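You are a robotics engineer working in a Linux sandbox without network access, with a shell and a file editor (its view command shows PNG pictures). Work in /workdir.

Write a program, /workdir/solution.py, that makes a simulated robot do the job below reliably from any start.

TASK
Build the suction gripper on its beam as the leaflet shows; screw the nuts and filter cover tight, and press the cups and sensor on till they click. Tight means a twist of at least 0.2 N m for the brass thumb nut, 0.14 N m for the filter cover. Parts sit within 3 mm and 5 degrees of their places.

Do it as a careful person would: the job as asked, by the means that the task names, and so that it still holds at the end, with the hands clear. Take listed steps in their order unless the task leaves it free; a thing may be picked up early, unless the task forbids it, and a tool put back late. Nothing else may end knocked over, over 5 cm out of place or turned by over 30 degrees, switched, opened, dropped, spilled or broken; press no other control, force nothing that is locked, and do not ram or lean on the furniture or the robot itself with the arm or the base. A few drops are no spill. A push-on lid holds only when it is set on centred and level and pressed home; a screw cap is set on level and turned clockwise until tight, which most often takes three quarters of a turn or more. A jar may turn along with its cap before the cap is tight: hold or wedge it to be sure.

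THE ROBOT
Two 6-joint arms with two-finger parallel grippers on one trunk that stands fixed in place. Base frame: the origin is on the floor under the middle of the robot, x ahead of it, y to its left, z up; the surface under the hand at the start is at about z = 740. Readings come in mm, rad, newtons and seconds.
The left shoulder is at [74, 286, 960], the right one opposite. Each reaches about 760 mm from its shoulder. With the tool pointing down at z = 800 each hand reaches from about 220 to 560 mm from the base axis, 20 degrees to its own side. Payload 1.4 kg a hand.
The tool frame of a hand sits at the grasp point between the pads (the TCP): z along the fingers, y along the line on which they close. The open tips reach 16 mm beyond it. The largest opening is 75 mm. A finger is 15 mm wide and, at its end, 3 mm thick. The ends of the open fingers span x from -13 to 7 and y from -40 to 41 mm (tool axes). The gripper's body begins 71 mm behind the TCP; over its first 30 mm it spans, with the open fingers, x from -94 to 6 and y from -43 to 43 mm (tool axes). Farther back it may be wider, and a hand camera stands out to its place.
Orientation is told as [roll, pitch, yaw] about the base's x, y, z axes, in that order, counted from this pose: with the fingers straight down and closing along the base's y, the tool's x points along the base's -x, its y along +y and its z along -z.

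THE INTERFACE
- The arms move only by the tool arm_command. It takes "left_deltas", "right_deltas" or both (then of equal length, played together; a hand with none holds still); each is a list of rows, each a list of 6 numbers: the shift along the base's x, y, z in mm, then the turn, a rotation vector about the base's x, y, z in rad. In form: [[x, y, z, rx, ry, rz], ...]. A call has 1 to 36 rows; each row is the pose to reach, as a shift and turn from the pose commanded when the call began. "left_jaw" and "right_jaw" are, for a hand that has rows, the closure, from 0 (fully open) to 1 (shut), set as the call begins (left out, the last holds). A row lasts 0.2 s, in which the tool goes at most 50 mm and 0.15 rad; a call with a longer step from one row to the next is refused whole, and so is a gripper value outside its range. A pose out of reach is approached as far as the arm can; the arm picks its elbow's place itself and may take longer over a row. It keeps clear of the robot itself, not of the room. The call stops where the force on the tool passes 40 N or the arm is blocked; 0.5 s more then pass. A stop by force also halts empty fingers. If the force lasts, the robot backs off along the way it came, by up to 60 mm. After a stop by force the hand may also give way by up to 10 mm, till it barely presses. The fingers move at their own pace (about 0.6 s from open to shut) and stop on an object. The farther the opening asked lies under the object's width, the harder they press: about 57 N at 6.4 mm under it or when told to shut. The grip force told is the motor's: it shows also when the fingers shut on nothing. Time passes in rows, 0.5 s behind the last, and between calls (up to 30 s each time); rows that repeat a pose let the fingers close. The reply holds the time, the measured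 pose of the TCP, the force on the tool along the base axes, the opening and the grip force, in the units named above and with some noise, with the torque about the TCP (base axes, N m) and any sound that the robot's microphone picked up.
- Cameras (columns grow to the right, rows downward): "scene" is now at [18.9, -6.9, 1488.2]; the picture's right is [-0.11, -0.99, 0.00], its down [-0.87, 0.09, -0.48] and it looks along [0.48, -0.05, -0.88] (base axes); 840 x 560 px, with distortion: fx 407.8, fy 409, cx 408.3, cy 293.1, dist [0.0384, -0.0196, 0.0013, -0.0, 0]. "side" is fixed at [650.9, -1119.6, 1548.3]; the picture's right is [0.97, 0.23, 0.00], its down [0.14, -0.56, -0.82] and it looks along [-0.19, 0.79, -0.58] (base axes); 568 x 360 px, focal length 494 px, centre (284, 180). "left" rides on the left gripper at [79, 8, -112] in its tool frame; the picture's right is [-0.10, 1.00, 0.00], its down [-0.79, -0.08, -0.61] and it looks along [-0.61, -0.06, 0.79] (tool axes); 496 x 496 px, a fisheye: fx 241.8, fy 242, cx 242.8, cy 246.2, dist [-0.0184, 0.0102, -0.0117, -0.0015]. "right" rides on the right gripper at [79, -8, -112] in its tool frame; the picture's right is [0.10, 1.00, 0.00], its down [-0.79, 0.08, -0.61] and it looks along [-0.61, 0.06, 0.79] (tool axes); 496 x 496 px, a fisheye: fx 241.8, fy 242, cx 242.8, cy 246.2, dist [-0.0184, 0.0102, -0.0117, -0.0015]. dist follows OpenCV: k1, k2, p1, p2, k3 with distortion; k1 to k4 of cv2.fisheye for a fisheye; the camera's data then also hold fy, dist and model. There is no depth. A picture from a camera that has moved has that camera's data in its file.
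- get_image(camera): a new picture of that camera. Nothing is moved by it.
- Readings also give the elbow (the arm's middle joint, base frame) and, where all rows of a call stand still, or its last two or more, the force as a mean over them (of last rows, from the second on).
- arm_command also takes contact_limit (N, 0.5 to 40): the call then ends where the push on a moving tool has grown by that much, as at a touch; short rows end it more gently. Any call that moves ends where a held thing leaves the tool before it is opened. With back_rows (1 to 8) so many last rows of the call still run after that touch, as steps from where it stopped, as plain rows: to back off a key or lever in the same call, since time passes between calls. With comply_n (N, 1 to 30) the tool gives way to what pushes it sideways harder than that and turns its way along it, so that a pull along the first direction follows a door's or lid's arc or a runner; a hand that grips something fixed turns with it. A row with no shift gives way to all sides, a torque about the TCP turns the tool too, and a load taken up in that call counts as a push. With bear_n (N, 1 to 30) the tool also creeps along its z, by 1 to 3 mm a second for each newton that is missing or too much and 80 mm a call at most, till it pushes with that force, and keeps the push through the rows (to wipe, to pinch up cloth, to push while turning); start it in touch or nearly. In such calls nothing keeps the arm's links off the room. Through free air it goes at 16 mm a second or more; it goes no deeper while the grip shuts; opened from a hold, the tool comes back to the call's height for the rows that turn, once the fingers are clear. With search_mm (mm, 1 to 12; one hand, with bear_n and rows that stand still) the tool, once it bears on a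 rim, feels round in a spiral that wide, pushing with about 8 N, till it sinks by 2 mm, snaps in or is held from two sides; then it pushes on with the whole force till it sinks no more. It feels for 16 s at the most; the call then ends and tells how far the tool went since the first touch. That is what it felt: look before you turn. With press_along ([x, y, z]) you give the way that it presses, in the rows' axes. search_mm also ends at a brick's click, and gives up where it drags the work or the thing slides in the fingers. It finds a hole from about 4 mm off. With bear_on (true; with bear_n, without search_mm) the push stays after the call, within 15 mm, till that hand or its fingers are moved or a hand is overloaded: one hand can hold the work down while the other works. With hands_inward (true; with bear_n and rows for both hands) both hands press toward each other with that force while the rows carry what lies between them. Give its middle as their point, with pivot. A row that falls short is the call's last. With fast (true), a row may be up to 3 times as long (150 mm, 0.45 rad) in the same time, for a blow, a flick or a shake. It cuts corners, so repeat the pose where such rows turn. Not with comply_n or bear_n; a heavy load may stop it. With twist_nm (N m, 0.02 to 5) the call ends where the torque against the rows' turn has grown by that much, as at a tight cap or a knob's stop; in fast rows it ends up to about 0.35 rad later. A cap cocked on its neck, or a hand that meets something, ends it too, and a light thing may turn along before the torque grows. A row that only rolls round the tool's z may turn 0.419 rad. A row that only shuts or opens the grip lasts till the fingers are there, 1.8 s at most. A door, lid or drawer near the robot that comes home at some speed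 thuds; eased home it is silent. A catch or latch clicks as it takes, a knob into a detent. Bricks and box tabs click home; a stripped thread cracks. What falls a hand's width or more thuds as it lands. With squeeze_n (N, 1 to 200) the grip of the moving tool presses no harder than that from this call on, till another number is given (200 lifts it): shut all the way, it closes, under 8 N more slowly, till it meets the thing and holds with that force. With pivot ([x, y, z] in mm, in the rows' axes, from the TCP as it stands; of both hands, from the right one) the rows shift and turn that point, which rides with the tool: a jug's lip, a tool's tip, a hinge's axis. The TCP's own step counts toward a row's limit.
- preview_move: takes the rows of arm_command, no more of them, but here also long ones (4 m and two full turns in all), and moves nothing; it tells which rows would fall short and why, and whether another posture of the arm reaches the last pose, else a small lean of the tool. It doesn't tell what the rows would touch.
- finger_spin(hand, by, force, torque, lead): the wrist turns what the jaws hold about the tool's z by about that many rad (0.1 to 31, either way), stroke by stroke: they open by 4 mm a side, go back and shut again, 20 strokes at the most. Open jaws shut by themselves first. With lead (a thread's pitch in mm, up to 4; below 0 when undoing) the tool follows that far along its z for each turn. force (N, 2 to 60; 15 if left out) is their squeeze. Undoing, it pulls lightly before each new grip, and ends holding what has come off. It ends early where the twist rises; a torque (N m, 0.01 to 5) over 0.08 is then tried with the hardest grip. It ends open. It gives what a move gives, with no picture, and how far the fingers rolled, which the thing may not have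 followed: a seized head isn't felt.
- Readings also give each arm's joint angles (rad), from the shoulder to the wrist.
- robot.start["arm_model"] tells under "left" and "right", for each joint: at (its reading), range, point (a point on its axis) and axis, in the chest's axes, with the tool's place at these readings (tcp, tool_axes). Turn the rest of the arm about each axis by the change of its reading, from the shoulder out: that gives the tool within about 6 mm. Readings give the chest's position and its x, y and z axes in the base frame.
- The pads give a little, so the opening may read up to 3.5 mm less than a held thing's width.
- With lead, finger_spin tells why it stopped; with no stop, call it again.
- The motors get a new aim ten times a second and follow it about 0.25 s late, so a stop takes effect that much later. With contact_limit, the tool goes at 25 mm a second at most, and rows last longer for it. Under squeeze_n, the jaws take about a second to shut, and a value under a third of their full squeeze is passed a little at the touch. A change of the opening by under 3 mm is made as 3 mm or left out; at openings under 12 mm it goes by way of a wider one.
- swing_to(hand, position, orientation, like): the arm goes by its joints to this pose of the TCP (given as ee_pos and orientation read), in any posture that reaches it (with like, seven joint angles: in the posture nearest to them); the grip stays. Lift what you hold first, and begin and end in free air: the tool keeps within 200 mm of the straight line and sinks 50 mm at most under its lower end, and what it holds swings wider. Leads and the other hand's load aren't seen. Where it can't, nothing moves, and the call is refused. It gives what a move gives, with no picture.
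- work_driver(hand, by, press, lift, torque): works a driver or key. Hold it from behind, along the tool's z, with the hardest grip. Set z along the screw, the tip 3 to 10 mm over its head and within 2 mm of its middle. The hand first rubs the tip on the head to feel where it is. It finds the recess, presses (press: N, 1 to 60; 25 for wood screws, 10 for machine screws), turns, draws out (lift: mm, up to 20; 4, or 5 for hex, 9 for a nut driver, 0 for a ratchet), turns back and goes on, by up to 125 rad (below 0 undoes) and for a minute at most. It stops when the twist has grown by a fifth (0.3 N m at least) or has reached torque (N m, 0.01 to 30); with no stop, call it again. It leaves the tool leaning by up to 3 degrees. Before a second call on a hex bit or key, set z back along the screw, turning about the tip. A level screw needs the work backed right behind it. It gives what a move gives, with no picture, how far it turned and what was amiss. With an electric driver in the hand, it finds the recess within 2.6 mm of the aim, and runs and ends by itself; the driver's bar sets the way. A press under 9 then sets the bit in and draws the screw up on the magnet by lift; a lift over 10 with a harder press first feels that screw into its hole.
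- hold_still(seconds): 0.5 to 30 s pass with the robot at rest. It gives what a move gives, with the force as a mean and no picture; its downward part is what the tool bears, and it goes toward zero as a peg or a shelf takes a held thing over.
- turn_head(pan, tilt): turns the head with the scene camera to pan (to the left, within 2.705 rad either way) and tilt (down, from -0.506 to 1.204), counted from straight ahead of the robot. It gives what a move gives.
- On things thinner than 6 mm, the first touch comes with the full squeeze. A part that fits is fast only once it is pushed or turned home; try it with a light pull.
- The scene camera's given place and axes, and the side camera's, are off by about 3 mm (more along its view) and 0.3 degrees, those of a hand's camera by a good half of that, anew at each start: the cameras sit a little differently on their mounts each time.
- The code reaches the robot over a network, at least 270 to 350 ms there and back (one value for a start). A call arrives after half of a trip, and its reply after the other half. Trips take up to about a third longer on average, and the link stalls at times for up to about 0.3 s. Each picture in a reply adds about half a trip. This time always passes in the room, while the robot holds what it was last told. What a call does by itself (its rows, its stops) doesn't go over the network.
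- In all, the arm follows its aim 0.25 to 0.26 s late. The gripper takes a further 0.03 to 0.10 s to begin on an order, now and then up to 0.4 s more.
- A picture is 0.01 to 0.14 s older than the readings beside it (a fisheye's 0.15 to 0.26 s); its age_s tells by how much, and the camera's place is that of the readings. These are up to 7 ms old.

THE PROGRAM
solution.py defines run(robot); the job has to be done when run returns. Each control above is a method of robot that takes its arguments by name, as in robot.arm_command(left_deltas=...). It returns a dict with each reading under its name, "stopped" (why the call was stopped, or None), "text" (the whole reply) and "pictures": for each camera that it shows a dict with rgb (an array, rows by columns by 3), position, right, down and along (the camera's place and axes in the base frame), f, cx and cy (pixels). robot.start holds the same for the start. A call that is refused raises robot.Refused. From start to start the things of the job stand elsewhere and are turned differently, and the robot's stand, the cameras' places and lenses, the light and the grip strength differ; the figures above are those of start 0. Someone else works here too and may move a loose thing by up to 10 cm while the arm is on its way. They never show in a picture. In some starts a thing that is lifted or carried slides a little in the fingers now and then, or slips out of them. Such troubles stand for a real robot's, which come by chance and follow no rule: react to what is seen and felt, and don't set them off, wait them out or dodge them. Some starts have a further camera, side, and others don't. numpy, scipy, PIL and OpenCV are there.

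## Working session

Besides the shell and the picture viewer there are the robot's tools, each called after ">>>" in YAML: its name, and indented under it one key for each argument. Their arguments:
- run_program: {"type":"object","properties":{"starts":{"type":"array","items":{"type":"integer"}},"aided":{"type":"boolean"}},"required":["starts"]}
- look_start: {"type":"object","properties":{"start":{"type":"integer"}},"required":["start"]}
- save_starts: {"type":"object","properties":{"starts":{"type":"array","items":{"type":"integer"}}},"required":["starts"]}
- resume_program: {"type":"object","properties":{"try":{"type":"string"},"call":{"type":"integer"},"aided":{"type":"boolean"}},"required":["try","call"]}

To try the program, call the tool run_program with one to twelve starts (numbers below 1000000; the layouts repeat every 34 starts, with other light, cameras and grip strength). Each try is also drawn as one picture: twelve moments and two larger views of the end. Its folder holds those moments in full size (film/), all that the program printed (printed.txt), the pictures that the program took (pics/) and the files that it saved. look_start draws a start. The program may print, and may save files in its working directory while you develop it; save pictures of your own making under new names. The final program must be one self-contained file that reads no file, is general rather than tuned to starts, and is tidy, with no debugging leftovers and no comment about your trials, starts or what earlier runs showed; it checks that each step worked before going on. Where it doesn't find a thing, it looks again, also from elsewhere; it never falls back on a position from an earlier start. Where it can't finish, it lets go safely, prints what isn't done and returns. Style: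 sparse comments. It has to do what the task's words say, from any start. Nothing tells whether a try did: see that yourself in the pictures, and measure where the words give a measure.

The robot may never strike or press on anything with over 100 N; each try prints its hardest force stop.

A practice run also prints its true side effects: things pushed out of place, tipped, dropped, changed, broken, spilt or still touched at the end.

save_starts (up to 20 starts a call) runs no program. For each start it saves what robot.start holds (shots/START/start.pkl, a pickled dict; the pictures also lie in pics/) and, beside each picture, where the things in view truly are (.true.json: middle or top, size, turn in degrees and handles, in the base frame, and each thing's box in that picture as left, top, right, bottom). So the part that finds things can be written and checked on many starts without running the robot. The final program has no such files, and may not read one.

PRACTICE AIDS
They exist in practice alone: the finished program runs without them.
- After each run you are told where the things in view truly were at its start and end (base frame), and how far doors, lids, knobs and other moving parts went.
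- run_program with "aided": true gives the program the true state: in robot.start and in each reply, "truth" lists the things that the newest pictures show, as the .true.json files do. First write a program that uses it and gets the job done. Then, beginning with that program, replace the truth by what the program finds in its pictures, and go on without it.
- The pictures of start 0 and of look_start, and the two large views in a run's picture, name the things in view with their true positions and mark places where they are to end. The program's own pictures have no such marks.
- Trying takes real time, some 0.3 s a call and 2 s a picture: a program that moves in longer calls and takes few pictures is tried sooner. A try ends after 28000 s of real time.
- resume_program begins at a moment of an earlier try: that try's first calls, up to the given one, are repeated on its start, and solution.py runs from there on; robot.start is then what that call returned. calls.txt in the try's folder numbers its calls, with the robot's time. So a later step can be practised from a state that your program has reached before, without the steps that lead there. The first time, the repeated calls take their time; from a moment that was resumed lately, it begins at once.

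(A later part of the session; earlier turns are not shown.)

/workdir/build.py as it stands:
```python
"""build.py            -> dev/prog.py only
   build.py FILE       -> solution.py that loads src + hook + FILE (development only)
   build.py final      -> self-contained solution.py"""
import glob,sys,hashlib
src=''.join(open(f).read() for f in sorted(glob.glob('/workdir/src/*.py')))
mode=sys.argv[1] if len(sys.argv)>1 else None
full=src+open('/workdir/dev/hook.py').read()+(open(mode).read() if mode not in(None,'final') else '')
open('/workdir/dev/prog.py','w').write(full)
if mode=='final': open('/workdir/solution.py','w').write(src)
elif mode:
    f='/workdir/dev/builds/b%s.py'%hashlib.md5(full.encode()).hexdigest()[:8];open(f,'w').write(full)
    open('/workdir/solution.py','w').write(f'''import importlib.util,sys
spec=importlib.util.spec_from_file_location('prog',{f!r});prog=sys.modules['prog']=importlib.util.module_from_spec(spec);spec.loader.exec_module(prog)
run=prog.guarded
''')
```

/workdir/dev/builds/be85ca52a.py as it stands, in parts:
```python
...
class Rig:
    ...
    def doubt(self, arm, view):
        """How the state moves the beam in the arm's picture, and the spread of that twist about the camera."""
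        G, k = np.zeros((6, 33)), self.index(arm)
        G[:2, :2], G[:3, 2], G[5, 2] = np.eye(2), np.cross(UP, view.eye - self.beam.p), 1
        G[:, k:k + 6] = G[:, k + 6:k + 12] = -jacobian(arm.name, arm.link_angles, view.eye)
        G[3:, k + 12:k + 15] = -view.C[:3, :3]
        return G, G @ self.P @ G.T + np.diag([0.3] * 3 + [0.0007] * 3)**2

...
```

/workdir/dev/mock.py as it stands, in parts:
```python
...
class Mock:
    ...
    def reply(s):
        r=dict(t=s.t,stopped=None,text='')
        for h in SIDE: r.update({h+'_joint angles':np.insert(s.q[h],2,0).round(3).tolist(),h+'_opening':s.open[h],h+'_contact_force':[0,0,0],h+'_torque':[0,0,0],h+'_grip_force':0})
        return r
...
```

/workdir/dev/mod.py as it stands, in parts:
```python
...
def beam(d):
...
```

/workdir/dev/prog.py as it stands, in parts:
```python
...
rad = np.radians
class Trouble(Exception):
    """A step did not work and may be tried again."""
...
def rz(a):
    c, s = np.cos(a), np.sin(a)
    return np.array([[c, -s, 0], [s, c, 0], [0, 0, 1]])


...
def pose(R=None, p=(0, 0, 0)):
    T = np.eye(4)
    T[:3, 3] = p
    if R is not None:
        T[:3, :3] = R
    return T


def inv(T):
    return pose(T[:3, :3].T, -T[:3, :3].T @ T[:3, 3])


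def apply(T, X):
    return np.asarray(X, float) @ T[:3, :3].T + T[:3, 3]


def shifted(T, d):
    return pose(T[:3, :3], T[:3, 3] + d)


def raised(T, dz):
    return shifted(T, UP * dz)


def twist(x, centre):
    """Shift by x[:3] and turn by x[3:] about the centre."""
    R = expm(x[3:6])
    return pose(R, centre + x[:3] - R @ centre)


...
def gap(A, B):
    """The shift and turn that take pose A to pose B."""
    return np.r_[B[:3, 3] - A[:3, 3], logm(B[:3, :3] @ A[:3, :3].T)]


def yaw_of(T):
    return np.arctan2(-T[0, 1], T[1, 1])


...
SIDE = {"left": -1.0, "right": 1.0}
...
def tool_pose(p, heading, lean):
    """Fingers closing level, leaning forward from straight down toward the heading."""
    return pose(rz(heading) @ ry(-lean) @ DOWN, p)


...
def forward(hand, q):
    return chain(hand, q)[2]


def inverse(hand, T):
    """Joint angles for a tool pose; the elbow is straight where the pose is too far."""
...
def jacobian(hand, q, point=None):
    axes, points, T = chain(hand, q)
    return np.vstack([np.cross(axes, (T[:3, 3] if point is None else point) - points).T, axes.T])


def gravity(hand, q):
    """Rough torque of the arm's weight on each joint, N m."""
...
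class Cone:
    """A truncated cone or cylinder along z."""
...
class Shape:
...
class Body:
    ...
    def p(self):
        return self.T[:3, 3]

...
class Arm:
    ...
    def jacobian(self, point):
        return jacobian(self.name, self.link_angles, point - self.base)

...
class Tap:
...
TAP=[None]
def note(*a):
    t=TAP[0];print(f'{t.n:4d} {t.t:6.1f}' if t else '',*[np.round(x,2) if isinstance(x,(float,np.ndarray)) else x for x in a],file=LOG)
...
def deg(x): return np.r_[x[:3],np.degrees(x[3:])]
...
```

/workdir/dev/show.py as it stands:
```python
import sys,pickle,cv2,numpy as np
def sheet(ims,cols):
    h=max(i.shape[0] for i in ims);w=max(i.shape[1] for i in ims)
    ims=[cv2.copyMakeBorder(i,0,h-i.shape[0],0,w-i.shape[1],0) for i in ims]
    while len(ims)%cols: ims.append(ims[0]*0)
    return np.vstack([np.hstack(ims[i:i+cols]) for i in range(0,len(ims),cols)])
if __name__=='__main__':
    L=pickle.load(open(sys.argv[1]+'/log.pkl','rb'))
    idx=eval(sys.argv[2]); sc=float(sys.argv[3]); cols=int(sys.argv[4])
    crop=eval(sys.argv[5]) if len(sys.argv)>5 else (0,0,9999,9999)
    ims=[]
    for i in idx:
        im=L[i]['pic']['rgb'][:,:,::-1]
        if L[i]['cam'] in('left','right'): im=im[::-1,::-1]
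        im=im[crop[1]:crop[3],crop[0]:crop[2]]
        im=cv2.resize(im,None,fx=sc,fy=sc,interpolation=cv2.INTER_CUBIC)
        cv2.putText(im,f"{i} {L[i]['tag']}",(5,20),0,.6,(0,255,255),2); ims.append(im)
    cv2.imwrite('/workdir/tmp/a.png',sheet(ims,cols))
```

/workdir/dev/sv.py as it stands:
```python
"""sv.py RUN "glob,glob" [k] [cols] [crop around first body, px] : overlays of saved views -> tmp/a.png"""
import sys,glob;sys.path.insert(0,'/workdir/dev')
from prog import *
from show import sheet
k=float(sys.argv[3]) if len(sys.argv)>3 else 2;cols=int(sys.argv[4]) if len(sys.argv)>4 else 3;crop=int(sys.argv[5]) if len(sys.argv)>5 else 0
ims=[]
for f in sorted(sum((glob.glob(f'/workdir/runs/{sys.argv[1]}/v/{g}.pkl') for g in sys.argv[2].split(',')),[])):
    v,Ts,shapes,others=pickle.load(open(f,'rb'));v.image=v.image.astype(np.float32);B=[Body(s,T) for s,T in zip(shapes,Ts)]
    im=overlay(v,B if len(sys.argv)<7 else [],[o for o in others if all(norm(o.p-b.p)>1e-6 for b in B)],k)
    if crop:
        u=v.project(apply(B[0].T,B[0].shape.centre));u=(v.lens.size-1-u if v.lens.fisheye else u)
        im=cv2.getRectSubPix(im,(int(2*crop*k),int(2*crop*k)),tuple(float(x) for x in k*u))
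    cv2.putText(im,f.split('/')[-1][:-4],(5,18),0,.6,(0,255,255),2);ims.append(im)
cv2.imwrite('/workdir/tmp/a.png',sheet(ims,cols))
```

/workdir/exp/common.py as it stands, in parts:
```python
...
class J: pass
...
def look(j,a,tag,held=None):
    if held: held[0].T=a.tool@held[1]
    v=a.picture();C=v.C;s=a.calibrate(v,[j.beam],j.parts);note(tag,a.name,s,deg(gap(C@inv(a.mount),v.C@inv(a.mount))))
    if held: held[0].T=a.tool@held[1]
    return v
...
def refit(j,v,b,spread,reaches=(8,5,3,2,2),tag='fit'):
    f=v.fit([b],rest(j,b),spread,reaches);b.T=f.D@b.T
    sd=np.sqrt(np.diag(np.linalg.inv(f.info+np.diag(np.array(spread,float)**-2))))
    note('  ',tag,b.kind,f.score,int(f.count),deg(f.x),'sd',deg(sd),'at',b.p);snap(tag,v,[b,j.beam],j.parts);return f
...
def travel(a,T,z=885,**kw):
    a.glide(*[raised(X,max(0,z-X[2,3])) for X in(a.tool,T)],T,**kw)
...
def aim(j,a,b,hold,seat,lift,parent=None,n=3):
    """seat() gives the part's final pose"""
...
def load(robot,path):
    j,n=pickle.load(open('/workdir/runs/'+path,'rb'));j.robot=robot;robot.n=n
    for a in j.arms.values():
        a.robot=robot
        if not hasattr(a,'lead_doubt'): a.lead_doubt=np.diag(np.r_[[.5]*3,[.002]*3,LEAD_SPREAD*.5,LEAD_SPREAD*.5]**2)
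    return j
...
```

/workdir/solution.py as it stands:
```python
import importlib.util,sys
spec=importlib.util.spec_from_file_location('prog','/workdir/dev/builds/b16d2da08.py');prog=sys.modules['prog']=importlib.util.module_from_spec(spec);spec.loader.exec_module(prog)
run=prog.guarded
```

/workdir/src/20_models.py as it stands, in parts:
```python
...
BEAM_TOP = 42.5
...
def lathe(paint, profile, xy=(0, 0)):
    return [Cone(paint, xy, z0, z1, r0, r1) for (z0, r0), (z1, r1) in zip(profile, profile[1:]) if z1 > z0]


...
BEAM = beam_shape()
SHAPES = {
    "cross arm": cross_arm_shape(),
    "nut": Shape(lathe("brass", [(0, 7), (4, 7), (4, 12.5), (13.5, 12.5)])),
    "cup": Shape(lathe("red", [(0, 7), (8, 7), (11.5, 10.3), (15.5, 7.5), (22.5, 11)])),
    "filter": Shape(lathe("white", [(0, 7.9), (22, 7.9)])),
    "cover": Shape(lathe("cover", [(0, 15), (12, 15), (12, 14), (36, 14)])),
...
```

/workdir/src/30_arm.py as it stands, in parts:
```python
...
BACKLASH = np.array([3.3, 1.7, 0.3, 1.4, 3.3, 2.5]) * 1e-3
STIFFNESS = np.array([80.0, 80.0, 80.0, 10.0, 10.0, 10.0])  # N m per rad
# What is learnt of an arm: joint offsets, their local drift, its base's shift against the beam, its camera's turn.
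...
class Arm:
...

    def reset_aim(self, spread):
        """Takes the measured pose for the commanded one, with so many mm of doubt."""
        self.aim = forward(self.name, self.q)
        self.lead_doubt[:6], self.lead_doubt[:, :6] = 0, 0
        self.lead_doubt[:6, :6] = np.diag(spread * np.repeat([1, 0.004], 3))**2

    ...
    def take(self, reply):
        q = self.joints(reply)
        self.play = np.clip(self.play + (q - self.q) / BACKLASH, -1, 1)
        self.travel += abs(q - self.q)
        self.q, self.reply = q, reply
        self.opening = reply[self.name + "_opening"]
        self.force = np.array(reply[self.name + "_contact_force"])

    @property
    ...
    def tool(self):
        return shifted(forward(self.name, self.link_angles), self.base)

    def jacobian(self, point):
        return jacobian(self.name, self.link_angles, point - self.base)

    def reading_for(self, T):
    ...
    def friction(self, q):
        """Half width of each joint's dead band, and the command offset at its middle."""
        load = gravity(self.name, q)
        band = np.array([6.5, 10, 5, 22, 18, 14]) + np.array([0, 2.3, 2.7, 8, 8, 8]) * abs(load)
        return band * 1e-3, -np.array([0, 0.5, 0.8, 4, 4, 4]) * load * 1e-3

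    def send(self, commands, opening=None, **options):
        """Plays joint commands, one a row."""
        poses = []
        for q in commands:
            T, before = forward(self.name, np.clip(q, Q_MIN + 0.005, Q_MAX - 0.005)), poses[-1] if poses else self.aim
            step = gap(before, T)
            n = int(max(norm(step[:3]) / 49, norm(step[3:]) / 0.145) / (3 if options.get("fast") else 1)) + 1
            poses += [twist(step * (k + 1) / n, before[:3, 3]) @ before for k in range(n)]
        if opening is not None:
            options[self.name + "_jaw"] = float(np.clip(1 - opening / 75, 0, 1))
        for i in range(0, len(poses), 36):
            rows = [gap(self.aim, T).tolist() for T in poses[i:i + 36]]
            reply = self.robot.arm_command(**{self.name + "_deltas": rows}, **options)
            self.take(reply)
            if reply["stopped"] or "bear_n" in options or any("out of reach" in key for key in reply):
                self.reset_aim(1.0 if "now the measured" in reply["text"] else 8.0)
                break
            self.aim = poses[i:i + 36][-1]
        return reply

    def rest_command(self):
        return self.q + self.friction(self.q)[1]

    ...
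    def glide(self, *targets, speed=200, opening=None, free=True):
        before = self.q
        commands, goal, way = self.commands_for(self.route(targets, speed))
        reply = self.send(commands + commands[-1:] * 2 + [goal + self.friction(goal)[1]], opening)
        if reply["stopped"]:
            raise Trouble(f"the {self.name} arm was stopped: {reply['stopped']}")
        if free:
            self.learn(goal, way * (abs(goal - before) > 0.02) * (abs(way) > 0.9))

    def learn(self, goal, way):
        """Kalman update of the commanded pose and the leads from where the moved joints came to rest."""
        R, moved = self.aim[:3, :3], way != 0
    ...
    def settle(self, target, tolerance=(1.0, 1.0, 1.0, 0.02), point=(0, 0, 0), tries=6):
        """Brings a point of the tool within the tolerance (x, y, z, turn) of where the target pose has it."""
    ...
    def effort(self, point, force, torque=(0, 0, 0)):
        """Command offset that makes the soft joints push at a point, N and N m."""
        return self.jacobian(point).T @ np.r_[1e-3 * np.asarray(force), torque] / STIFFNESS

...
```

```bash
cd /workdir && cat runs/017_start0/log.txt | cut -c1-250 | tail -80
```

```text
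  76  162.4 over left 0.76 [ 0.51  0.59  0.22  0.1  -0.07  0.03]
  76  162.4    over nut 0.57 83 [-0.5   2.3   0.3  -0.01 -0.   -0.  ] sd [0.3  1.03 1.24 0.28 0.29 0.01] at [295.5 235.3 740.3]
  78  165.2 near left 0.47 [ 1.22  0.25  0.34 -0.03 -0.13  0.07]
  78  165.2    near nut 0.55 83 [ 0.3  -0.29  0.46 -0.01  0.    0.  ] sd [0.28 0.98 0.93 0.28 0.29 0.01] at [295.8  235.01 740.76]
  82  172.1 at grasp [-0.45 -0.27 -0.94  0.18  0.16  0.12]
  83  174.2 closed 24.0 57.6 [-0.45 -0.27 -0.94  0.18  0.16  0.12]
  85  176.6 lifted left 0.75 [ 0.71  0.81  0.26  0.13 -0.11  0.1 ]
  85  176.6    held nut 0.37 43 [ 0.02  0.16 -0.36  0.07  0.02 -0.  ] sd [0.68 1.34 1.48 1.67 1.68 0.01] at [294.07 236.17 779.55]
  85  176.6 opening 24.0
  87  181.9 aim left 0.74 [-0.5   0.85 -0.9   0.18  0.1   0.05]
  87  181.9    held nut 0.54 39 [-0.25  0.32 -0.5  -0.13 -0.13  0.  ] sd [0.7  0.67 0.67 1.1  1.05 0.01] at [492.04 118.98 816.  ]
  87  181.9 off [-0.98  0.51 21.5 ]
  94  191.7 aim left 0.74 [ 0.57  1.06  0.29  0.07 -0.1   0.21]
  94  191.7    held nut 0.5 40 [-0.24  0.03 -0.21 -0.06 -0.25 -0.  ] sd [0.73 0.62 0.68 1.04 0.98 0.01] at [493.35 119.49 808.4 ]
  94  191.7 off [ 0.32  1.01 13.9 ]
  99  198.0 aim left 0.72 [-0.33 -0.67  0.14 -0.07  0.03 -0.15]
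  99  198.0    held nut 0.52 40 [-0.04 -0.05  0.01  0.03 -0.13  0.  ] sd [0.73 0.63 0.68 1.03 0.98 0.01] at [492.43 117.41 808.54]
  99  198.0 off [-0.6  -1.07 14.04]
 100  200.1 hover [-0.29 -0.32 14.04  0.88 -0.24] F [-0.5  0.3 -0.4] [0.03, -0.01, 0.02] open 24.0
 100  200.1 checkpoint
 101  218.5    ! the left tool went since the first touch=[-0.1, 0.3, 0.6]
 101  218.5 searched [ 2.21 -1.04 12.17  9.05 -7.63] F [ 3.9 -1.7  8.4] [0.06, 0.02, 0.04] open 24.0
 101  218.5 TEXT t: 218.5 | left_ee_pos: [494.3, 119.2, 823.3] | left_orientation: [-0.035, -0.389, -0.398] | left_contact_force: [3.9, -1.7, 8.4] | left_mean force: [2.0, -0.99, 6.56] | left_torque: [0.06, 0.02, 0.04] | left_opening: 24.0 | left_gri
 102  218.5 on left 0.76 [ 1.81  0.7   2.07 -0.08 -0.36  0.23]
 102  218.5    held nut 0.62 39 [ 0.01 -0.11 -0.17  0.12  0.15  0.  ] sd [0.86 0.62 0.61 1.04 0.91 0.01] at [497.22 117.72 808.68]
 102  218.5 seen [ 4.2  -0.76 14.18  9.35 -7.7 ] F [ 3.9 -1.7  8.4] [0.06, 0.02, 0.04] open 24.0
 102  218.5 checkpoint
 103  222.6 turned -47.96 grip pt [-2.98  3.42 18.77] F [ 3.9 -1.8 10.6] [-0.4, 0.15, 0.02] 23.8
 105  224.0 open left 0.57 [ 1.21  0.99  1.    0.05 -0.21  0.15]
 105  224.0    nut nut 0.03 50 [-0.06  0.03 -0.49 -0.02 -0.03 -0.  ] sd [0.9  0.96 1.56 1.14 1.14 0.01] at [497.16 117.75 808.18]
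 105  224.0 nut height [ 4.14 -0.73 13.68]
 107  231.5 regrip [-42.63  -0.25  -2.88] 27.0
 108  233.8    ! stopped=stopped in row 8 (left hand): the torque grew by the amount asked; the commanded pose is now the measured one stopped in row 8 (left hand)=the torque grew by the amount asked; the commanded pose is now the measured one
 108  233.8 turned -23.27 grip pt [-35.49   3.93  -0.03] F [0.7 0.9 1.9] [0.01, -0.05, 0.03] 21.4
 110  235.2 open left 0.75 [-1.09 -0.22 -0.82 -0.01  0.21 -0.07]
 110  235.2    nut nut 0.04 61 [ 0.03  0.09  0.09 -0.01  0.   -0.  ] sd [0.96 0.86 2.25 1.14 1.14 0.01] at [497.19 117.85 808.28]
 110  235.2 nut height [ 4.17 -0.63 13.78]
 110  235.2 checkpoint
```

```bash
cd /workdir && cat > tmp/st.py <<'E'
import sys;sys.path.insert(0,'/workdir/dev')
from prog import *
def calls(run):
    f=open(f'/workdir/runs/{run}/calls.pkl','rb');L=[]
    while 1:
        try:L.append(pickle.load(f))
        except EOFError:return L
if __name__=='__main__':
  X=[];Y=[];G=[]
  import glob
  for run in ['012_start0']+[p.split('/')[-2] for p in sorted(glob.glob('/workdir/runs/0[01][0-1,7-9]*/calls.pkl'))][:0]:
    L=calls(run);aim={h:forward(h,np.delete(L[0][2][h+'_joint angles'],2)) for h in SIDE};ok={h:True for h in SIDE}
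    for name,kw,r in L[1:]:
        if name!='arm_command':continue
        for h in SIDE:
            if h+'_deltas' not in kw: continue
            q=np.delete(r[h+'_joint angles'],2)
            if r['stopped']: ok[h]=False
            aim[h]=twist(np.array(kw[h+'_deltas'][-1]),aim[h][:3,3])@aim[h]
            if not ok[h]: continue
            c=inverse(h,aim[h]);w=np.r_[np.array(r[h+'_contact_force'])*1e-3,r[h+'_torque']]
            X.append(c-q);Y.append(-jacobian(h,q).T@w);G.append(gravity(h,q))
  X,Y,G=map(np.array,(X,Y,G))
  for i in range(6):
    A=np.c_[X[:,i],G[:,i],np.ones(len(X))];p=np.linalg.lstsq(A,Y[:,i],rcond=None)[0]
    print(i,p,'res',np.std(Y[:,i]-A@p).round(3),'range',X[:,i].min().round(4),X[:,i].max().round(4),len(X))
E
python3 tmp/st.py
```

```text
0 [-17.59  -0.     0.03] res 0.24 range -0.0083 0.0052 49
1 [85.06  0.06 -0.12] res 0.635 range -0.021 0.0865 49
2 [64.65  0.08 -0.24] res 0.493 range -0.0179 0.047 49
3 [ 2.23  0.03 -0.03] res 0.277 range -0.0795 0.0111 49
4 [-1.3   0.12 -0.02] res 0.104 range -0.012 0.0249 49
5 [ 3.06 -0.28  0.01] res 0.048 range -0.011 0.0153 49
```

```bash
cd /workdir && python3 dev/sv.py 017_start0 "0098*,0102*,0105*,0110*" 6 4 40 raw && cp tmp/a.png tmp/b.png && python3 dev/sv.py 017_start0 "0098*,0102*,0105*,0110*" 6 4 40 && python3 -c "
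import cv2,numpy as np
cv2.imwrite('/workdir/tmp/a.png',np.vstack([cv2.imread('/workdir/tmp/b.png'),cv2.imread('/workdir/tmp/a.png')]))"; ls runs/017_start0/v
```

```text
0076_over.pkl
0078_near.pkl
0085_held.pkl
0087_held.pkl
0094_held.pkl
0099_held.pkl
0102_held.pkl
0105_nut.pkl
0110_nut.pkl
```

```bash
cd /workdir && cat > exp/e6.py <<'E'
exec(open('/workdir/exp/common.py').read())
def run(robot):
    robot=TAP[0]=Tap(robot);j=load(robot,'012_start0/ck74.pkl')
    a=j.arms['left'];out=[]
    tip=np.array([2,0,16.])
    for hd,ln in((0,30),(60,30),(-60,30),(0,0)):
        T=tool_pose((345,290,741),rad(hd),rad(ln))@pose(None,-tip)
        if hd==0 and ln==30: T=shifted(T,[20,0,0])
        travel(a,raised(T,15),z=830,opening=0);a.glide(T,speed=20,free=False)
        q0=a.q.copy();T0=a.tool;p=apply(a.tool,tip);rest=a.rest_command()
        for F in((0,0,-5),(0,0,-10),(0,0,-15),(0,0,-20),(0,6,-20),(0,-6,-20),(6,0,-20),(-6,0,-20),(0,0,-20),(0,0,-10),(0,0,0)):
            c=rest+a.effort(p,F);r=a.send([c]*5)
            w=np.r_[np.array(r['left_mean force'])*1e-3,r['left_torque']]
            out.append((c,a.q,w,rest));note(hd,ln,F,'F',r['left_mean force'],'tip',apply(a.tool,tip)-p,'rot',deg(gap(T0,a.tool))[3:],'c-q',(c-a.q)*1e3,'tau',-jacobian('left',a.q).T@w)
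            if r['stopped']: break
        a.glide(raised(T,30),free=False)
    pickle.dump(out,open('stiff.pkl','wb'))
E
python3 build.py exp/e6.py
```

```text
(no output)
```

>>> resume_program:
  try: "runs/012_start0"
  call: 74
  aided: true

```text
start 0: the program ran to its end; ended at 170 s after 6 calls; force stops 0; side effects: none; picture: runs/018_start0/film.png
truly, at the start (base frame, mm): blue cross arm middle [405.0, -115.0, 763.0], turned 9.0 degrees; blue cross arm middle [310.0, 76.0, 763.0], turned -177.0 degrees; blue cross arm middle [464.0, 390.0, 763.0], turned -78.0 degrees; blue cross arm middle [340.0, 307.0, 763.0], turned 0.0 degrees; white filter element middle [619.0, -170.0, 751.0], turned -147.0 degrees; brass thumb nut middle [623.0, 378.0, 747.0], turned 13.0 degrees; red suction cup middle [541.0, -432.0, 751.0], turned -36.0 degrees; red suction cup middle [660.0, -262.0, 751.0], turned 101.0 degrees; brass thumb nut middle [556.0, 32.0, 747.0], turned 22.0 degrees; red suction cup middle [293.0, -297.0, 751.0], turned 53.0 degrees; red suction cup middle [359.0, 77.0, 751.0], turned 28.0 degrees; brass thumb nut middle [296.0, 233.0, 747.0], turned 169.0 degrees; red suction cup middle [572.0, -247.0, 751.0], turned 80.0 degrees; red suction cup middle [246.0, -141.0, 751.0], turned -121.0 degrees; brass thumb nut middle [644.0, 333.0, 747.0], turned 169.0 degrees; red suction cup middle [402.0, 167.0, 751.0], turned 134.0 degrees
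truly, at the end (base frame, mm): blue cross arm middle [493.0, -161.0, 798.0], turned -89.0 degrees; blue cross arm middle [310.0, 76.0, 763.0], turned -177.0 degrees; blue cross arm middle [464.0, 390.0, 763.0], turned -78.0 degrees; blue cross arm middle [493.0, 116.0, 798.0], turned -90.0 degrees; white filter element middle [619.0, -170.0, 751.0], turned -147.0 degrees; brass thumb nut middle [623.0, 378.0, 747.0], turned 13.0 degrees; red suction cup middle [541.0, -432.0, 751.0], turned -36.0 degrees; red suction cup middle [660.0, -262.0, 751.0], turned 101.0 degrees; brass thumb nut middle [556.0, 32.0, 747.0], turned 22.0 degrees; red suction cup middle [293.0, -297.0, 751.0], turned 53.0 degrees; red suction cup middle [359.0, 77.0, 751.0], turned 28.0 degrees; brass thumb nut middle [296.0, 233.0, 747.0], turned 169.0 degrees; red suction cup middle [572.0, -247.0, 751.0], turned 80.0 degrees; red suction cup middle [246.0, -141.0, 751.0], turned -121.0 degrees; brass thumb nut middle [644.0, 333.0, 747.0], turned 169.0 degrees; red suction cup middle [402.0, 167.0, 751.0], turned 134.0 degrees
EXC KeyError('left_mean force')
```

```bash
cd /workdir && cat runs/018_start0/log.txt | cut -c12-270 | tail -60
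```

```text
 0 30 (0, 0, -5) F [-0.14, 0.42, 2.68] tip [-3.87  0.12 -1.86] rot [ 0.03  0.92 -0.  ] c-q [ 0.   13.9  10.91 26.58 -2.95  0.08] tau [ 0.11  0.7   0.42  0.15 -0.04  0.02]
 0 30 (0, 0, -10) F [0.6, 0.29, 6.43] tip [-4.36  0.19 -2.03] rot [ 0.06  1.03 -0.05] c-q [ 0.   32.48 23.92 70.61 -3.85  1.1 ] tau [ 0.07  1.94  1.52  0.65 -0.02  0.03]
 0 30 (0, 0, -15) F [0.19, 1.15, 13.85] tip [-6.02  0.24 -2.69] rot [ 0.07  1.31 -0.05] c-q [ -2.    51.05  34.96 113.66  -6.75   1.14] tau [ 0.32  3.84  2.65  1.04 -0.1   0.04]
    ! left hand out of reach, approached as far as the arm can=row 1 (row 1: the arm would meet the robot's body; short by 18.0 mm and 0.052 rad)
most recent call last):
rkdir/dev/builds/b20125806.py", line 907, in guarded
n(robot)
~^^^^^^^
rkdir/dev/builds/b20125806.py", line 922, in run
[np.array(r['left_mean force'])*1e-3,r['left_torque']]
          ~^^^^^^^^^^^^^^^^^^^
left_mean force'
```

View /workdir/tmp/a.png

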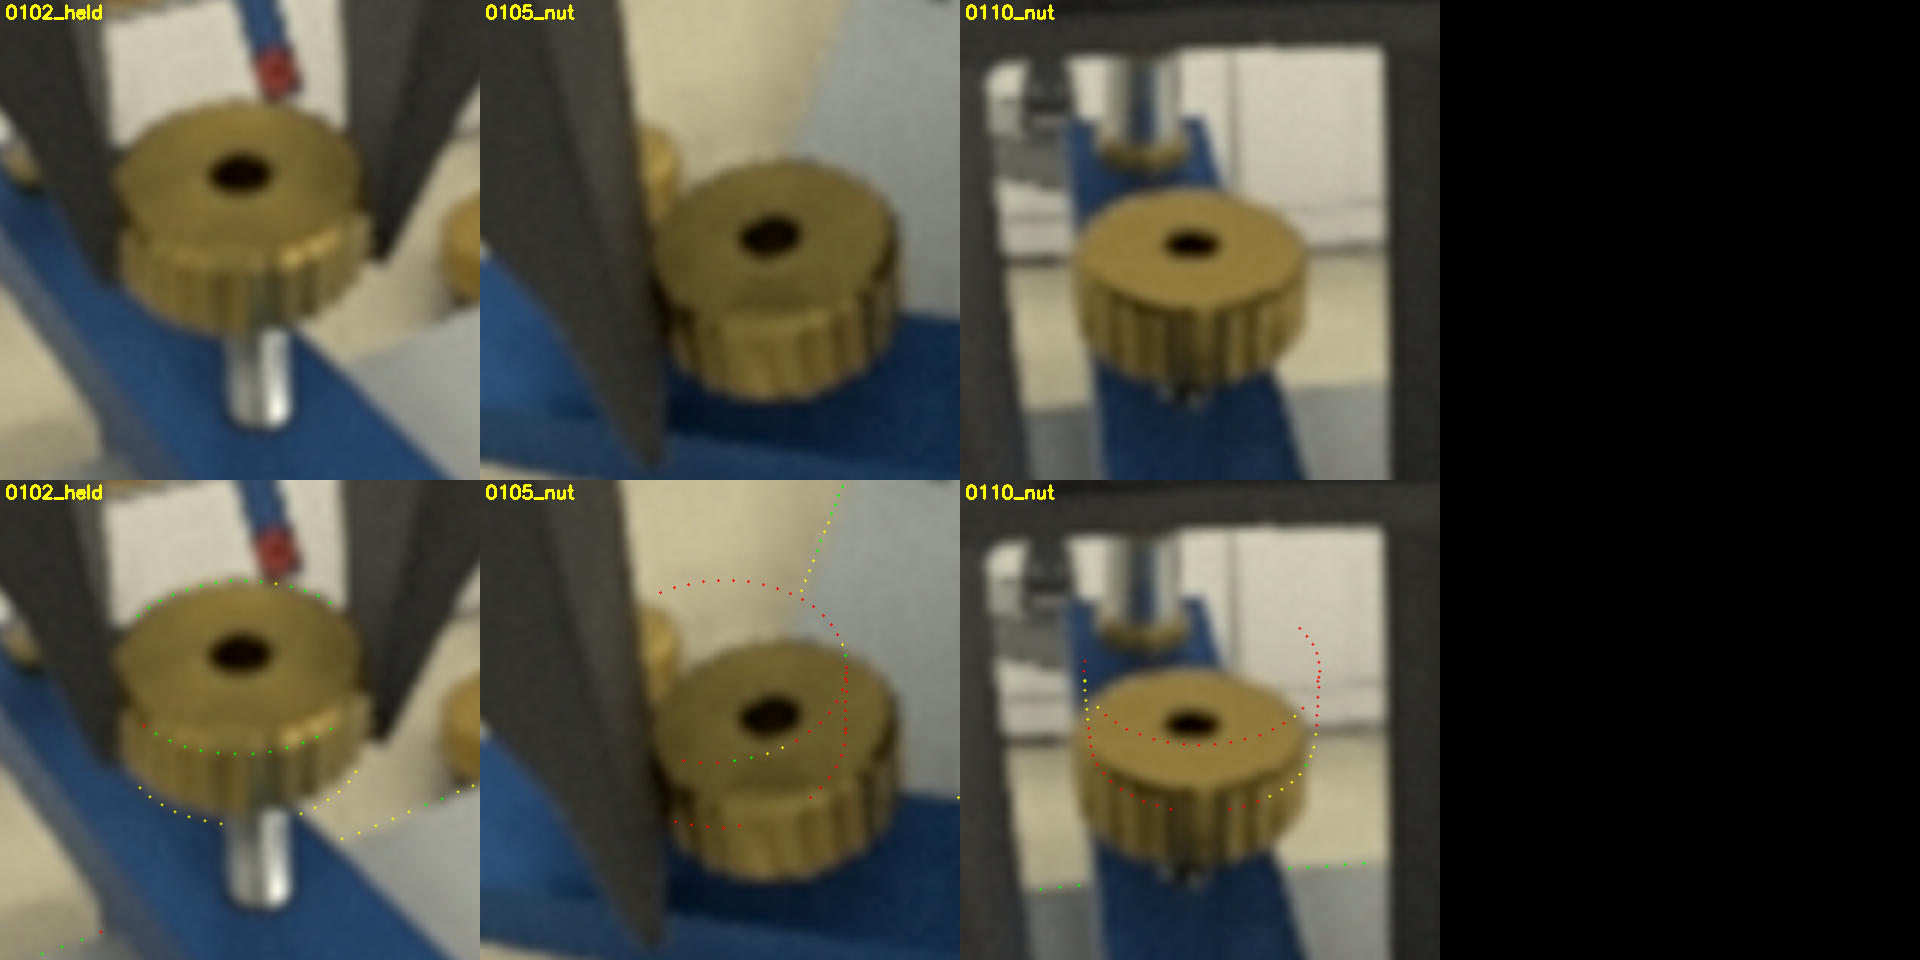

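```bash
cd /workdir && sed -i "s/(345,290,741)/(395,290,741)/; s/r\['left_mean force'\]/r.get('left_mean force',r['left_contact_force'])/g; s/        if hd==0 and ln==30: .*//" exp/e6.py && python3 build.py exp/e6.py
```

```text
(no output)
```

>>> resume_program:
  try: "runs/012_start0"
  call: 74
  aided: true

```text
start 0: the program ran to its end; ended at 299 s after 55 calls; force stops 0; side effects: none; picture: runs/019_start0/film.png
truly, at the start (base frame, mm): blue cross arm middle [405.0, -115.0, 763.0], turned 9.0 degrees; blue cross arm middle [310.0, 76.0, 763.0], turned -177.0 degrees; blue cross arm middle [464.0, 390.0, 763.0], turned -78.0 degrees; blue cross arm middle [340.0, 307.0, 763.0], turned 0.0 degrees; white filter element middle [619.0, -170.0, 751.0], turned -147.0 degrees; brass thumb nut middle [623.0, 378.0, 747.0], turned 13.0 degrees; red suction cup middle [541.0, -432.0, 751.0], turned -36.0 degrees; red suction cup middle [660.0, -262.0, 751.0], turned 101.0 degrees; brass thumb nut middle [556.0, 32.0, 747.0], turned 22.0 degrees; red suction cup middle [293.0, -297.0, 751.0], turned 53.0 degrees; red suction cup middle [359.0, 77.0, 751.0], turned 28.0 degrees; brass thumb nut middle [296.0, 233.0, 747.0], turned 169.0 degrees; red suction cup middle [572.0, -247.0, 751.0], turned 80.0 degrees; red suction cup middle [246.0, -141.0, 751.0], turned -121.0 degrees; brass thumb nut middle [644.0, 333.0, 747.0], turned 169.0 degrees; red suction cup middle [402.0, 167.0, 751.0], turned 134.0 degrees
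truly, at the end (base frame, mm): blue cross arm middle [493.0, -161.0, 798.0], turned -89.0 degrees; blue cross arm middle [310.0, 76.0, 763.0], turned -177.0 degrees; blue cross arm middle [464.0, 390.0, 763.0], turned -78.0 degrees; blue cross arm middle [493.0, 116.0, 798.0], turned -90.0 degrees; white filter element middle [619.0, -170.0, 751.0], turned -147.0 degrees; brass thumb nut middle [623.0, 378.0, 747.0], turned 13.0 degrees; red suction cup middle [541.0, -432.0, 751.0], turned -36.0 degrees; red suction cup middle [660.0, -262.0, 751.0], turned 101.0 degrees; brass thumb nut middle [556.0, 32.0, 747.0], turned 22.0 degrees; red suction cup middle [293.0, -297.0, 751.0], turned 53.0 degrees; red suction cup middle [359.0, 77.0, 751.0], turned 28.0 degrees; brass thumb nut middle [296.0, 233.0, 747.0], turned 169.0 degrees; red suction cup middle [572.0, -247.0, 751.0], turned 80.0 degrees; red suction cup middle [246.0, -141.0, 751.0], turned -121.0 degrees; brass thumb nut middle [644.0, 333.0, 747.0], turned 169.0 degrees; red suction cup middle [402.0, 167.0, 751.0], turned 134.0 degrees
```

```bash
cd /workdir && cat runs/019_start0/log.txt | cut -c12-270 | sed 's/  */ /g' | tail -60; python3 - <<'E'
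import sys;sys.path.insert(0,'/workdir/dev')
from prog import *
out=pickle.load(open('/workdir/runs/019_start0/stiff.pkl','rb'))
X=np.array([c-q for c,q,w,r in out]);Y=np.array([-jacobian('left',q).T@w for c,q,w,r in out])
for i in range(6):
    p=np.polyfit(X[:,i],Y[:,i],1);print(i,p,np.std(Y[:,i]-np.polyval(p,X[:,i])).round(3),X[:,i].min(),X[:,i].max())
E
```

```text
 0 30 (0, 0, -5) F [0.38, 0.18, 2.72] tip [-2.2 0.15 -1.05] rot [ 0.07 0.52 -0.1 ] c-q [ 0. 16.34 11.43 31.95 -2.82 2.08] tau [ 0.06 0.89 0.69 0.26 -0.02 0. ]
 0 30 (0, 0, -10) F [0.77, 0.24, 6.41] tip [-2.69 0.16 -1.23] rot [ 0.07 0.63 -0.1 ] c-q [ 0. 36.73 25.16 75.34 -4.58 2.13] tau [ 0.1 2.16 1.66 0.68 -0.03 -0. ]
 0 30 (0, 0, -15) F [0.83, 0.78, 12.04] tip [-3.9 0.2 -1.66] rot [ 0.08 0.92 -0.1 ] c-q [ -1. 57.12 38.91 115.74 -5.34 2.18] tau [ 0.24 3.91 2.83 1.13 -0.09 0.05]
 0 30 (0, 0, -20) F [-0.76, 0.77, 19.91] tip [-6.49 0.31 -3.15] rot [ 0.12 1.43 -0.15] c-q [ -1. 75.5 50.67 156.14 -8.11 3.21] tau [ 0.21 5.99 3.68 1.34 -0.03 0.04]
 0 30 (0, 6, -20) F [-0.57, -4.97, 19.31] tip [-6.91 3.12 -3.35] rot [0.55 1.48 0.19] c-q [-21.96 75.95 50.48 162.87 92.47 -18.12] tau [-1.66 5.91 3.72 1.4 0.92 -0.21]
 0 30 (0, -6, -20) F [-1.6, 6.16, 20.86] tip [-6.32 0.58 -3.03] rot [ 0.08 1.46 -0.21] c-q [ 20.96 75.13 51.75 152.03 -108.32 22.98] tau [ 2.04 6.19 3.54 1.28 -1.03 0.24]
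 0 30 (6, 0, -20) F [-4.92, 0.17, 17.08] tip [-3.6 0.51 -2.08] rot [ 0.07 0.83 -0.21] c-q [-0.57 59.1 18.04 22.42 -2.73 1.92] tau [ 0.04 4.29 1.27 0.19 0.05 -0.04]
 ! left hand out of reach, approached as far as the arm can=row 3 (row 3: the arm would meet the robot's body; short by 27.0 mm and 0.105 rad)
 0 30 (-6, 0, -20) F [3.6, 0.1, 15.9] tip [-9.28 1.09 -4.37] rot [ 0.21 1.82 -0.15] c-q [ -0.43 93.91 80.05 300.21 -11.57 2.84] tau [ 0.09 5.74 4.92 2.14 -0. -0.02]
 ! left hand out of reach, approached as far as the arm can=row 1 (row 1: the arm would meet the robot's body; short by 43.0 mm and 0.14 rad)
 0 30 (0, 0, -20) F [4.0, 0.6, 15.5] tip [-9.28 1.09 -4.37] rot [ 0.21 1.82 -0.15] c-q [ -1. 77.51 45.55 157.14 -9.17 2.52] tau [ 0.25 5.74 5.05 2.23 -0.09 0.01]
 ! left hand out of reach, approached as far as the arm can=row 1 (row 1: the arm would meet the robot's body; short by 38.0 mm and 0.122 rad)
 0 30 (0, 0, -10) F [3.6, 0.5, 15.7] tip [-10.21 1.12 -4.79] rot [ 0.21 1.94 -0.15] c-q [-1. 36.73 16.11 64.84 -8.11 2.76] tau [ 0.19 5.69 4.89 2.14 -0.05 0.02]
 0 30 (0, 0, 0) F [3.37, 0.5, 11.97] tip [-7.7 1.05 -3.65] rot [ 0.2 1.63 -0.15] c-q [ -3. -4.05 -5.34 -27.46 -5.06 3.01] tau [ 0.18 4.54 4.08 1.84 -0.05 0.03]
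 ! left hand out of reach, approached as far as the arm can=row 6 (row 6: the arm would meet the robot's body; short by 9.0 mm and 0.052 rad)
 60 30 (0, 0, -5) F [-10.24, 2.62, 8.56] tip [ 4.21 -2.87 0.25] rot [ 8.13 13.35 -0.17] c-q [ -36. -261.59 410.12 -461.75 -88.44 -59.91] tau [ 0.48 0.28 -3.12 -3.29 -0.04 0.66]
 60 30 (0, 0, -10) F [-11.7, 3.45, 12.2] tip [ 5.45 -3.94 -0.69] rot [ 8.22 13.37 -0.11] c-q [ -38. -252.35 424.44 -570.62 -119.67 -42.54] tau [ 0.73 0.98 -3.46 -4.14 -0.23 0.8 ]
 60 30 (0, 0, -15) F [-12.01, 4.03, 15.85] tip [ 5.4 -3.93 -1.25] rot [ 8.25 13.39 -0.06] c-q [ -38. -235.98 429.59 -640.59 -148.62 -27.78] tau [ 0.92 1.91 -3.4 -4.76 -0.45 0.93]
 60 30 (0, 0, -20) F [-12.11, 3.87, 19.41] tip [ 5.54 -4.41 -1.73] rot [ 8.17 13.59 -0.02] c-q [ -38. -222.6 440.85 -713.82 -176.06 -12.7 ] tau [ 0.85 2.95 -3.17 -5.26 -0.65 1.01]
 60 30 (0, 6, -20) F [-10.94, -1.06, 20.37] tip [ 5.52 -3.83 -1.79] rot [ 8.47 13.72 0.08] c-q [ -57.12 -222.96 454.21 -687.31 -90.33 -30.84] tau [-0.66 3.77 -2.23 -4.88 -0. 0.94]
 60 30 (0, -6, -20) F [-12.81, 8.83, 19.6] tip [ 5.45 -6.36 -1.87] rot [ 8.06 13.72 0.17] c-q [ -16.88 -232.24 442. -761.75 -265.71 -3.86] tau [ 2.35 2.6 -3.84 -5.69 -1.44 1.09]
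 ! stopped=stopped in row 5 (left hand): the arm was blocked (hand on something outside); the commanded pose is now the measured one stopped in row 5 (left hand)=the arm was blocked (hand on something outside); the commanded pose is now the measured one
 60 30 (6, 0, -20) F [-19.13, 4.85, 18.37] tip [ 2.38 -3.17 2.41] rot [ 9.12 15.06 -0.24] c-q [ -37.47 -248.46 433.9 -880.36 -140.63 2.78] tau [ 0.92 1.38 -5.46 -6.36 -0.19 1.18]
 -60 30 (0, 0, -5) F [-4.0, 0.28, 8.21] tip [-0.6 -0.07 -0.96] rot [-0.03 0.27 0. ] c-q [-2. 12.89 12.73 10.71 20.83 -1.23] tau [ 0. 1.84 -0.15 -0.67 0.25 -0.07]
 -60 30 (0, 0, -10) F [-4.15, 0.23, 14.01] tip [-0.16 0.24 -0.46] rot [0.03 0.45 0.02] c-q [-2. 32.29 30.81 19.73 41.62 -1.4 ] tau [-0.05 3.66 0.87 -0.55 0.58 -0.05]
 -60 30 (0, 0, -15) F [-3.8, 0.9, 19.29] tip [-1.14 0.85 -1.37] rot [0.22 0.7 0.07] c-q [-2. 50.7 42.91 33.23 61.44 -2.16] tau [ 0.21 5.44 2.05 -0.29 0.69 -0.04]
 -60 30 (0, 0, -20) F [-3.84, 1.54, 23.87] tip [-1.71 1.15 -1.39] rot [0.32 0.88 0.09] c-q [-2. 71.1 55.93 45.82 83.3 -4.18] tau [ 0.4 6.89 2.89 -0.18 0.79 -0.02]
 -60 30 (0, 6, -20) F [-4.05, -3.77, 23.67] tip [-1.74 3.79 -1.62] rot [0.59 0.91 0.44] c-q [-21.23 69.25 52.15 30.36 186.18 -16.76] tau [-1.38 6.61 2.44 -0.43 1.75 -0.17]
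 -60 30 (0, -6, -20) F [-3.61, 6.71, 25.15] tip [-3.35 1.43 -2.08] rot [0.14 1.26 0.21] c-q [ 22.23 70.97 59.81 57.75 -12.03 7.82] tau [ 2.15 7.44 3.46 0.03 -0. 0.09]
 -60 30 (6, 0, -20) F [-8.59, 0.64, 21.36] tip [-0.43 1.84 -1.47] rot [0.22 0.69 0.21] c-q [ -2.7 52.77 24.51 -98.94 80.67 -25.87] tau [ 0.06 5.09 0.31 -1.41 0.77 -0.23]
 -60 30 (-6, 0, -20) F [1.05, 0.33, 24.27] tip [-8.95 1.72 -5.82] rot [0.26 2.67 0.37] c-q [ 0.7 75.36 89.05 175.44 88.36 13.24] tau [0.08 7.96 4.91 0.91 1.02 0.14]
 -60 30 (0, 0, -20) F [-3.16, 1.66, 24.86] tip [-3.02 2.41 -2.93] rot [0.38 1.59 0.37] c-q [-2. 67.07 62.21 36.24 85.69 -4.37] tau [ 0.43 7.36 3.37 -0.01 0.84 0.02]
 -60 30 (0, 0, -10) F [-3.25, 1.29, 16.7] tip [-1.91 2.45 -2.5 ] rot [0.37 1.44 0.42] c-q [-2. 26.28 40.5 3.53 40.72 -8.65] tau [ 0.35 4.76 1.83 -0.24 0.48 -0.01]
 -60 30 (0, 0, 0) F [-3.72, 1.57, 6.75] tip [-0.16 1.3 -1.07] rot [-0.04 1.16 0.53] c-q [ -4. -12.51 18.53 -25.9 -0.91 -11.98] tau [ 0.47 1.5 -0.2 -0.6 -0. -0.05]
 0 0 (0, 0, -5) F [-1.19, 0.94, 3.13] tip [-0.05 0. -2.2 ] rot [ 0. 0.06 -0. ] c-q [ 2. 10.24 6.88 -15.56 3.28 -2.19] tau [ 0.27 0.71 -0.08 -0.49 -0.12 0.07]
 0 0 (0, 0, -10) F [-0.58, 0.57, 8.02] tip [-0.05 0. -2.2 ] rot [ 0. 0.06 -0. ] c-q [ 2. 30.82 16.35 -36.73 2.67 -0.39] tau [ 0.14 2.4 0.87 -0.58 -0.09 0.06]
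 0 0 (0, 0, -15) F [-0.97, 0.7, 12.82] tip [-0.27 0. -2.53] rot [ 0. 0.12 -0. ] c-q [ 2. 50.39 25.89 -57.8 4.06 -2.6 ] tau [ 0.21 3.88 1.43 -0.89 -0.05 0.02]
 0 0 (0, 0, -20) F [-1.88, 1.24, 18.7] tip [-0.27 0. -2.53] rot [ 0. 0.12 -0. ] c-q [ 2. 70.97 35.39 -78.93 5.45 -2.79] tau [ 0.34 5.62 1.95 -1.36 -0.09 0.08]
 0 0 (0, 6, -20) F [-1.0, -4.61, 18.68] tip [ 0.28 2.57 -2.63] rot [ 0.52 -0.01 0.03] c-q [-17.18 71.27 35.96 -74.12 104.28 -26.21] tau [-1.6 5.77 2.29 -1.17 0.98 -0.22]
 0 0 (0, -6, -20) F [-0.81, 6.62, 21.66] tip [ 0.22 -0.68 -2.61] rot [-0.02 0. -0.23] c-q [ 24.18 70.7 34.89 -81.38 -93.66 25.69] tau [ 2.22 6.78 2.78 -1.25 -0.97 0.27]
 0 0 (6, 0, -20) F [-5.79, 0.69, 18.31] tip [ 1.65 -0.71 -2.76] rot [-0.03 -0.3 -0.23] c-q [ 1.31 54.58 5.29 -224.5 8.27 -3.09] tau [ 0.13 4.52 0.15 -2.45 0.04 0.02]
 0 0 (-6, 0, -20) F [4.0, 0.4, 19.15] tip [-5.11 -0.14 -3.03] rot [ 0.13 0.97 -0.23] c-q [ 2.69 87.36 60.49 61.58 -0.17 -2.56] tau [0.14 6.96 4.37 0.04 0.05 0.02]
 0 0 (0, 0, -20) F [-1.87, 1.51, 18.11] tip [-0.56 -0.23 -3.14] rot [ 0.12 0.21 -0.23] c-q [ 2. 68.97 36.39 -76.95 4.05 -2.51] tau [ 0.44 5.4 1.83 -1.36 -0.1 0.08]
 0 0 (0, 0, -10) F [-2.48, 0.61, 10.3] tip [ 0.27 -0.25 -2.83] rot [ 0.12 0.09 -0.23] c-q [ 0. 29.82 19.27 -37.9 1.97 -2.29] tau [ 0.13 2.84 0.53 -1.06 -0.03 0.06]
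 0 0 (0, 0, 0) F [-1.92, 0.46, 1.81] tip [-0.28 -0.24 -2.73] rot [ 0.12 0.22 -0.23] c-q [ 0. -10.33 0.26 0.39 -0.11 -1.99] tau [ 0.13 0.19 -0.51 -0.55 -0.07 0.02]
0 [14.57  0.41] 0.793 -0.05712035860711501 0.024181270192118236
1 [12.19  4.22] 1.708 -0.261590361493627 0.09390547986837566
2 [-13.28   2.62] 1.757 -0.005335876032571463 0.4542064347773771
3 [ 7.32 -0.15] 0.607 -0.8803646433760279 0.3002134742301296
4 [6.22 0.14] 0.257 -0.2657148208543001 0.1861793098371145
5 [-7.16  0.13] 0.359 -0.0599109040757726 0.025691889309449684
```

```bash
cd /workdir && python3 - <<'E'
s=open('src/30_arm.py').read()
s=s.replace('''    def reset_aim(self, spread):
        """Takes the measured pose for the commanded one, with so many mm of doubt."""
        self.aim = forward(self.name, self.q)
''','''    def reset_aim(self, spread, strain=0.0):
        """Takes the measured pose for the commanded one, with so many mm of doubt."""
        self.aim = forward(self.name, self.q + strain)
''')
s=s.replace('''            if reply["stopped"] or "bear_n" in options or any("out of reach" in key for key in reply):
                self.reset_aim(1.0 if "now the measured" in reply["text"] else 8.0)
                break
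''','''            if reply["stopped"]:
                self.reset_aim(1.0)
                break
            if any("out of reach" in key for key in reply):
                self.reset_aim(6.0, -self.load / STIFFNESS)
                raise Trouble(f"the {self.name} arm fell short")
''')
s=s.replace('''        self.force = np.array(reply[self.name + "_contact_force"])
''','''        self.force = np.array(reply.get(self.name + "_mean force", reply[self.name + "_contact_force"]))
        self.load = jacobian(self.name, q).T @ np.r_[1e-3 * self.force, reply[self.name + "_torque"]]
''')
s=s.replace("STIFFNESS = np.array([80.0, 80.0, 80.0, 10.0, 10.0, 10.0])","STIFFNESS = np.array([80.0, 80.0, 80.0, 10.0, 10.0, 10.0])")
open('src/30_arm.py','w').write(s)
s=open('src/20_models.py').read()
s=s.replace('''"nut": Shape(lathe("brass", [(0, 7), (4, 7), (4, 12.5), (13.5, 12.5)])),''','''"nut": Shape(lathe("brass", [(0, 6), (5, 6), (5, 12.4), (14, 12.4)]) + [Cone("black", (0, 0), 14, 14.05, 3.1)]),''')
open('src/20_models.py','w').write(s)
s=open('exp/common.py').read()
s=s.replace("    return j\ndef reading_dir","    for p in j.parts: p.shape=SHAPES[p.kind]\n    j.beam.shape=BEAM\n    return j\ndef reading_dir")
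s+='''
def dip(a,point,depth,force,rows=4):
    band,sag=a.friction(a.q);J=a.jacobian(point);c=a.q+sag
    c1=c.copy();c1[1]+=band[1]+a.lead_trim[0,1]
    c2=c1+a.effort(point,[0,0,-force])*[0,1,0,0,0,0];c2[1]+=depth/-J[2,1]
    return a.send([c1+(c2-c1)*k/rows for k in range(1,rows+1)]+[c2]*2)
'''
open('exp/common.py','w').write(s)
E
cat > exp/e7.py <<'E'
exec(open('/workdir/exp/common.py').read())
def run(robot):
    robot=TAP[0]=Tap(robot);j=load(robot,'017_start0/ck100.pkl')
    a=j.arms['left'];b,hold=j.held
    seat=lambda:j.beam.T@pose(None,(0,138,BEAM_TOP+12))
    v=look(j,a,'aim',(b,hold));refit(j,v,b,[1,1,1,.02,.02,1e-4],(4,3,2,2),'held');hold=inv(a.tool)@b.T
    hd=yaw_of(a.tool);R=rz(hd);T0=pose(rz(hd-yaw_of(inv(hold))),seat()[:3,3])@inv(hold)
    def st(tag): note(tag,((a.tool@hold)[:3,3]-seat()[:3,3])@R,'tilt',deg(gap(T0,a.tool))[3:5],'F',a.force@R)
    for off in((0,0),(1,0),(-1,0),(2,0),(-2,0),(0,1),(0,-1),(0,2),(0,-2),(3,0),(-3,0)):
        T=shifted(T0,R@[off[0]+.6,off[1],14.5])
        a.settle(T,(.3,.3,1,.02),hold[:3,3],tries=8);note('== offset',off);st('hover')
        p=(a.tool@hold)[:3,3]
        dip(a,p,4,1);st(' dip')
        c=a.rest_command();band=a.friction(a.q)[0]
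        a.send([c+a.effort(p,[0,0,-6])*k/3 for k in(1,2,3,3,3)]);st(' 6N')
        a.glide(raised(T,3),speed=20,free=False);st('  up')
E
python3 build.py exp/e7.py
```

```text
(no output)
```

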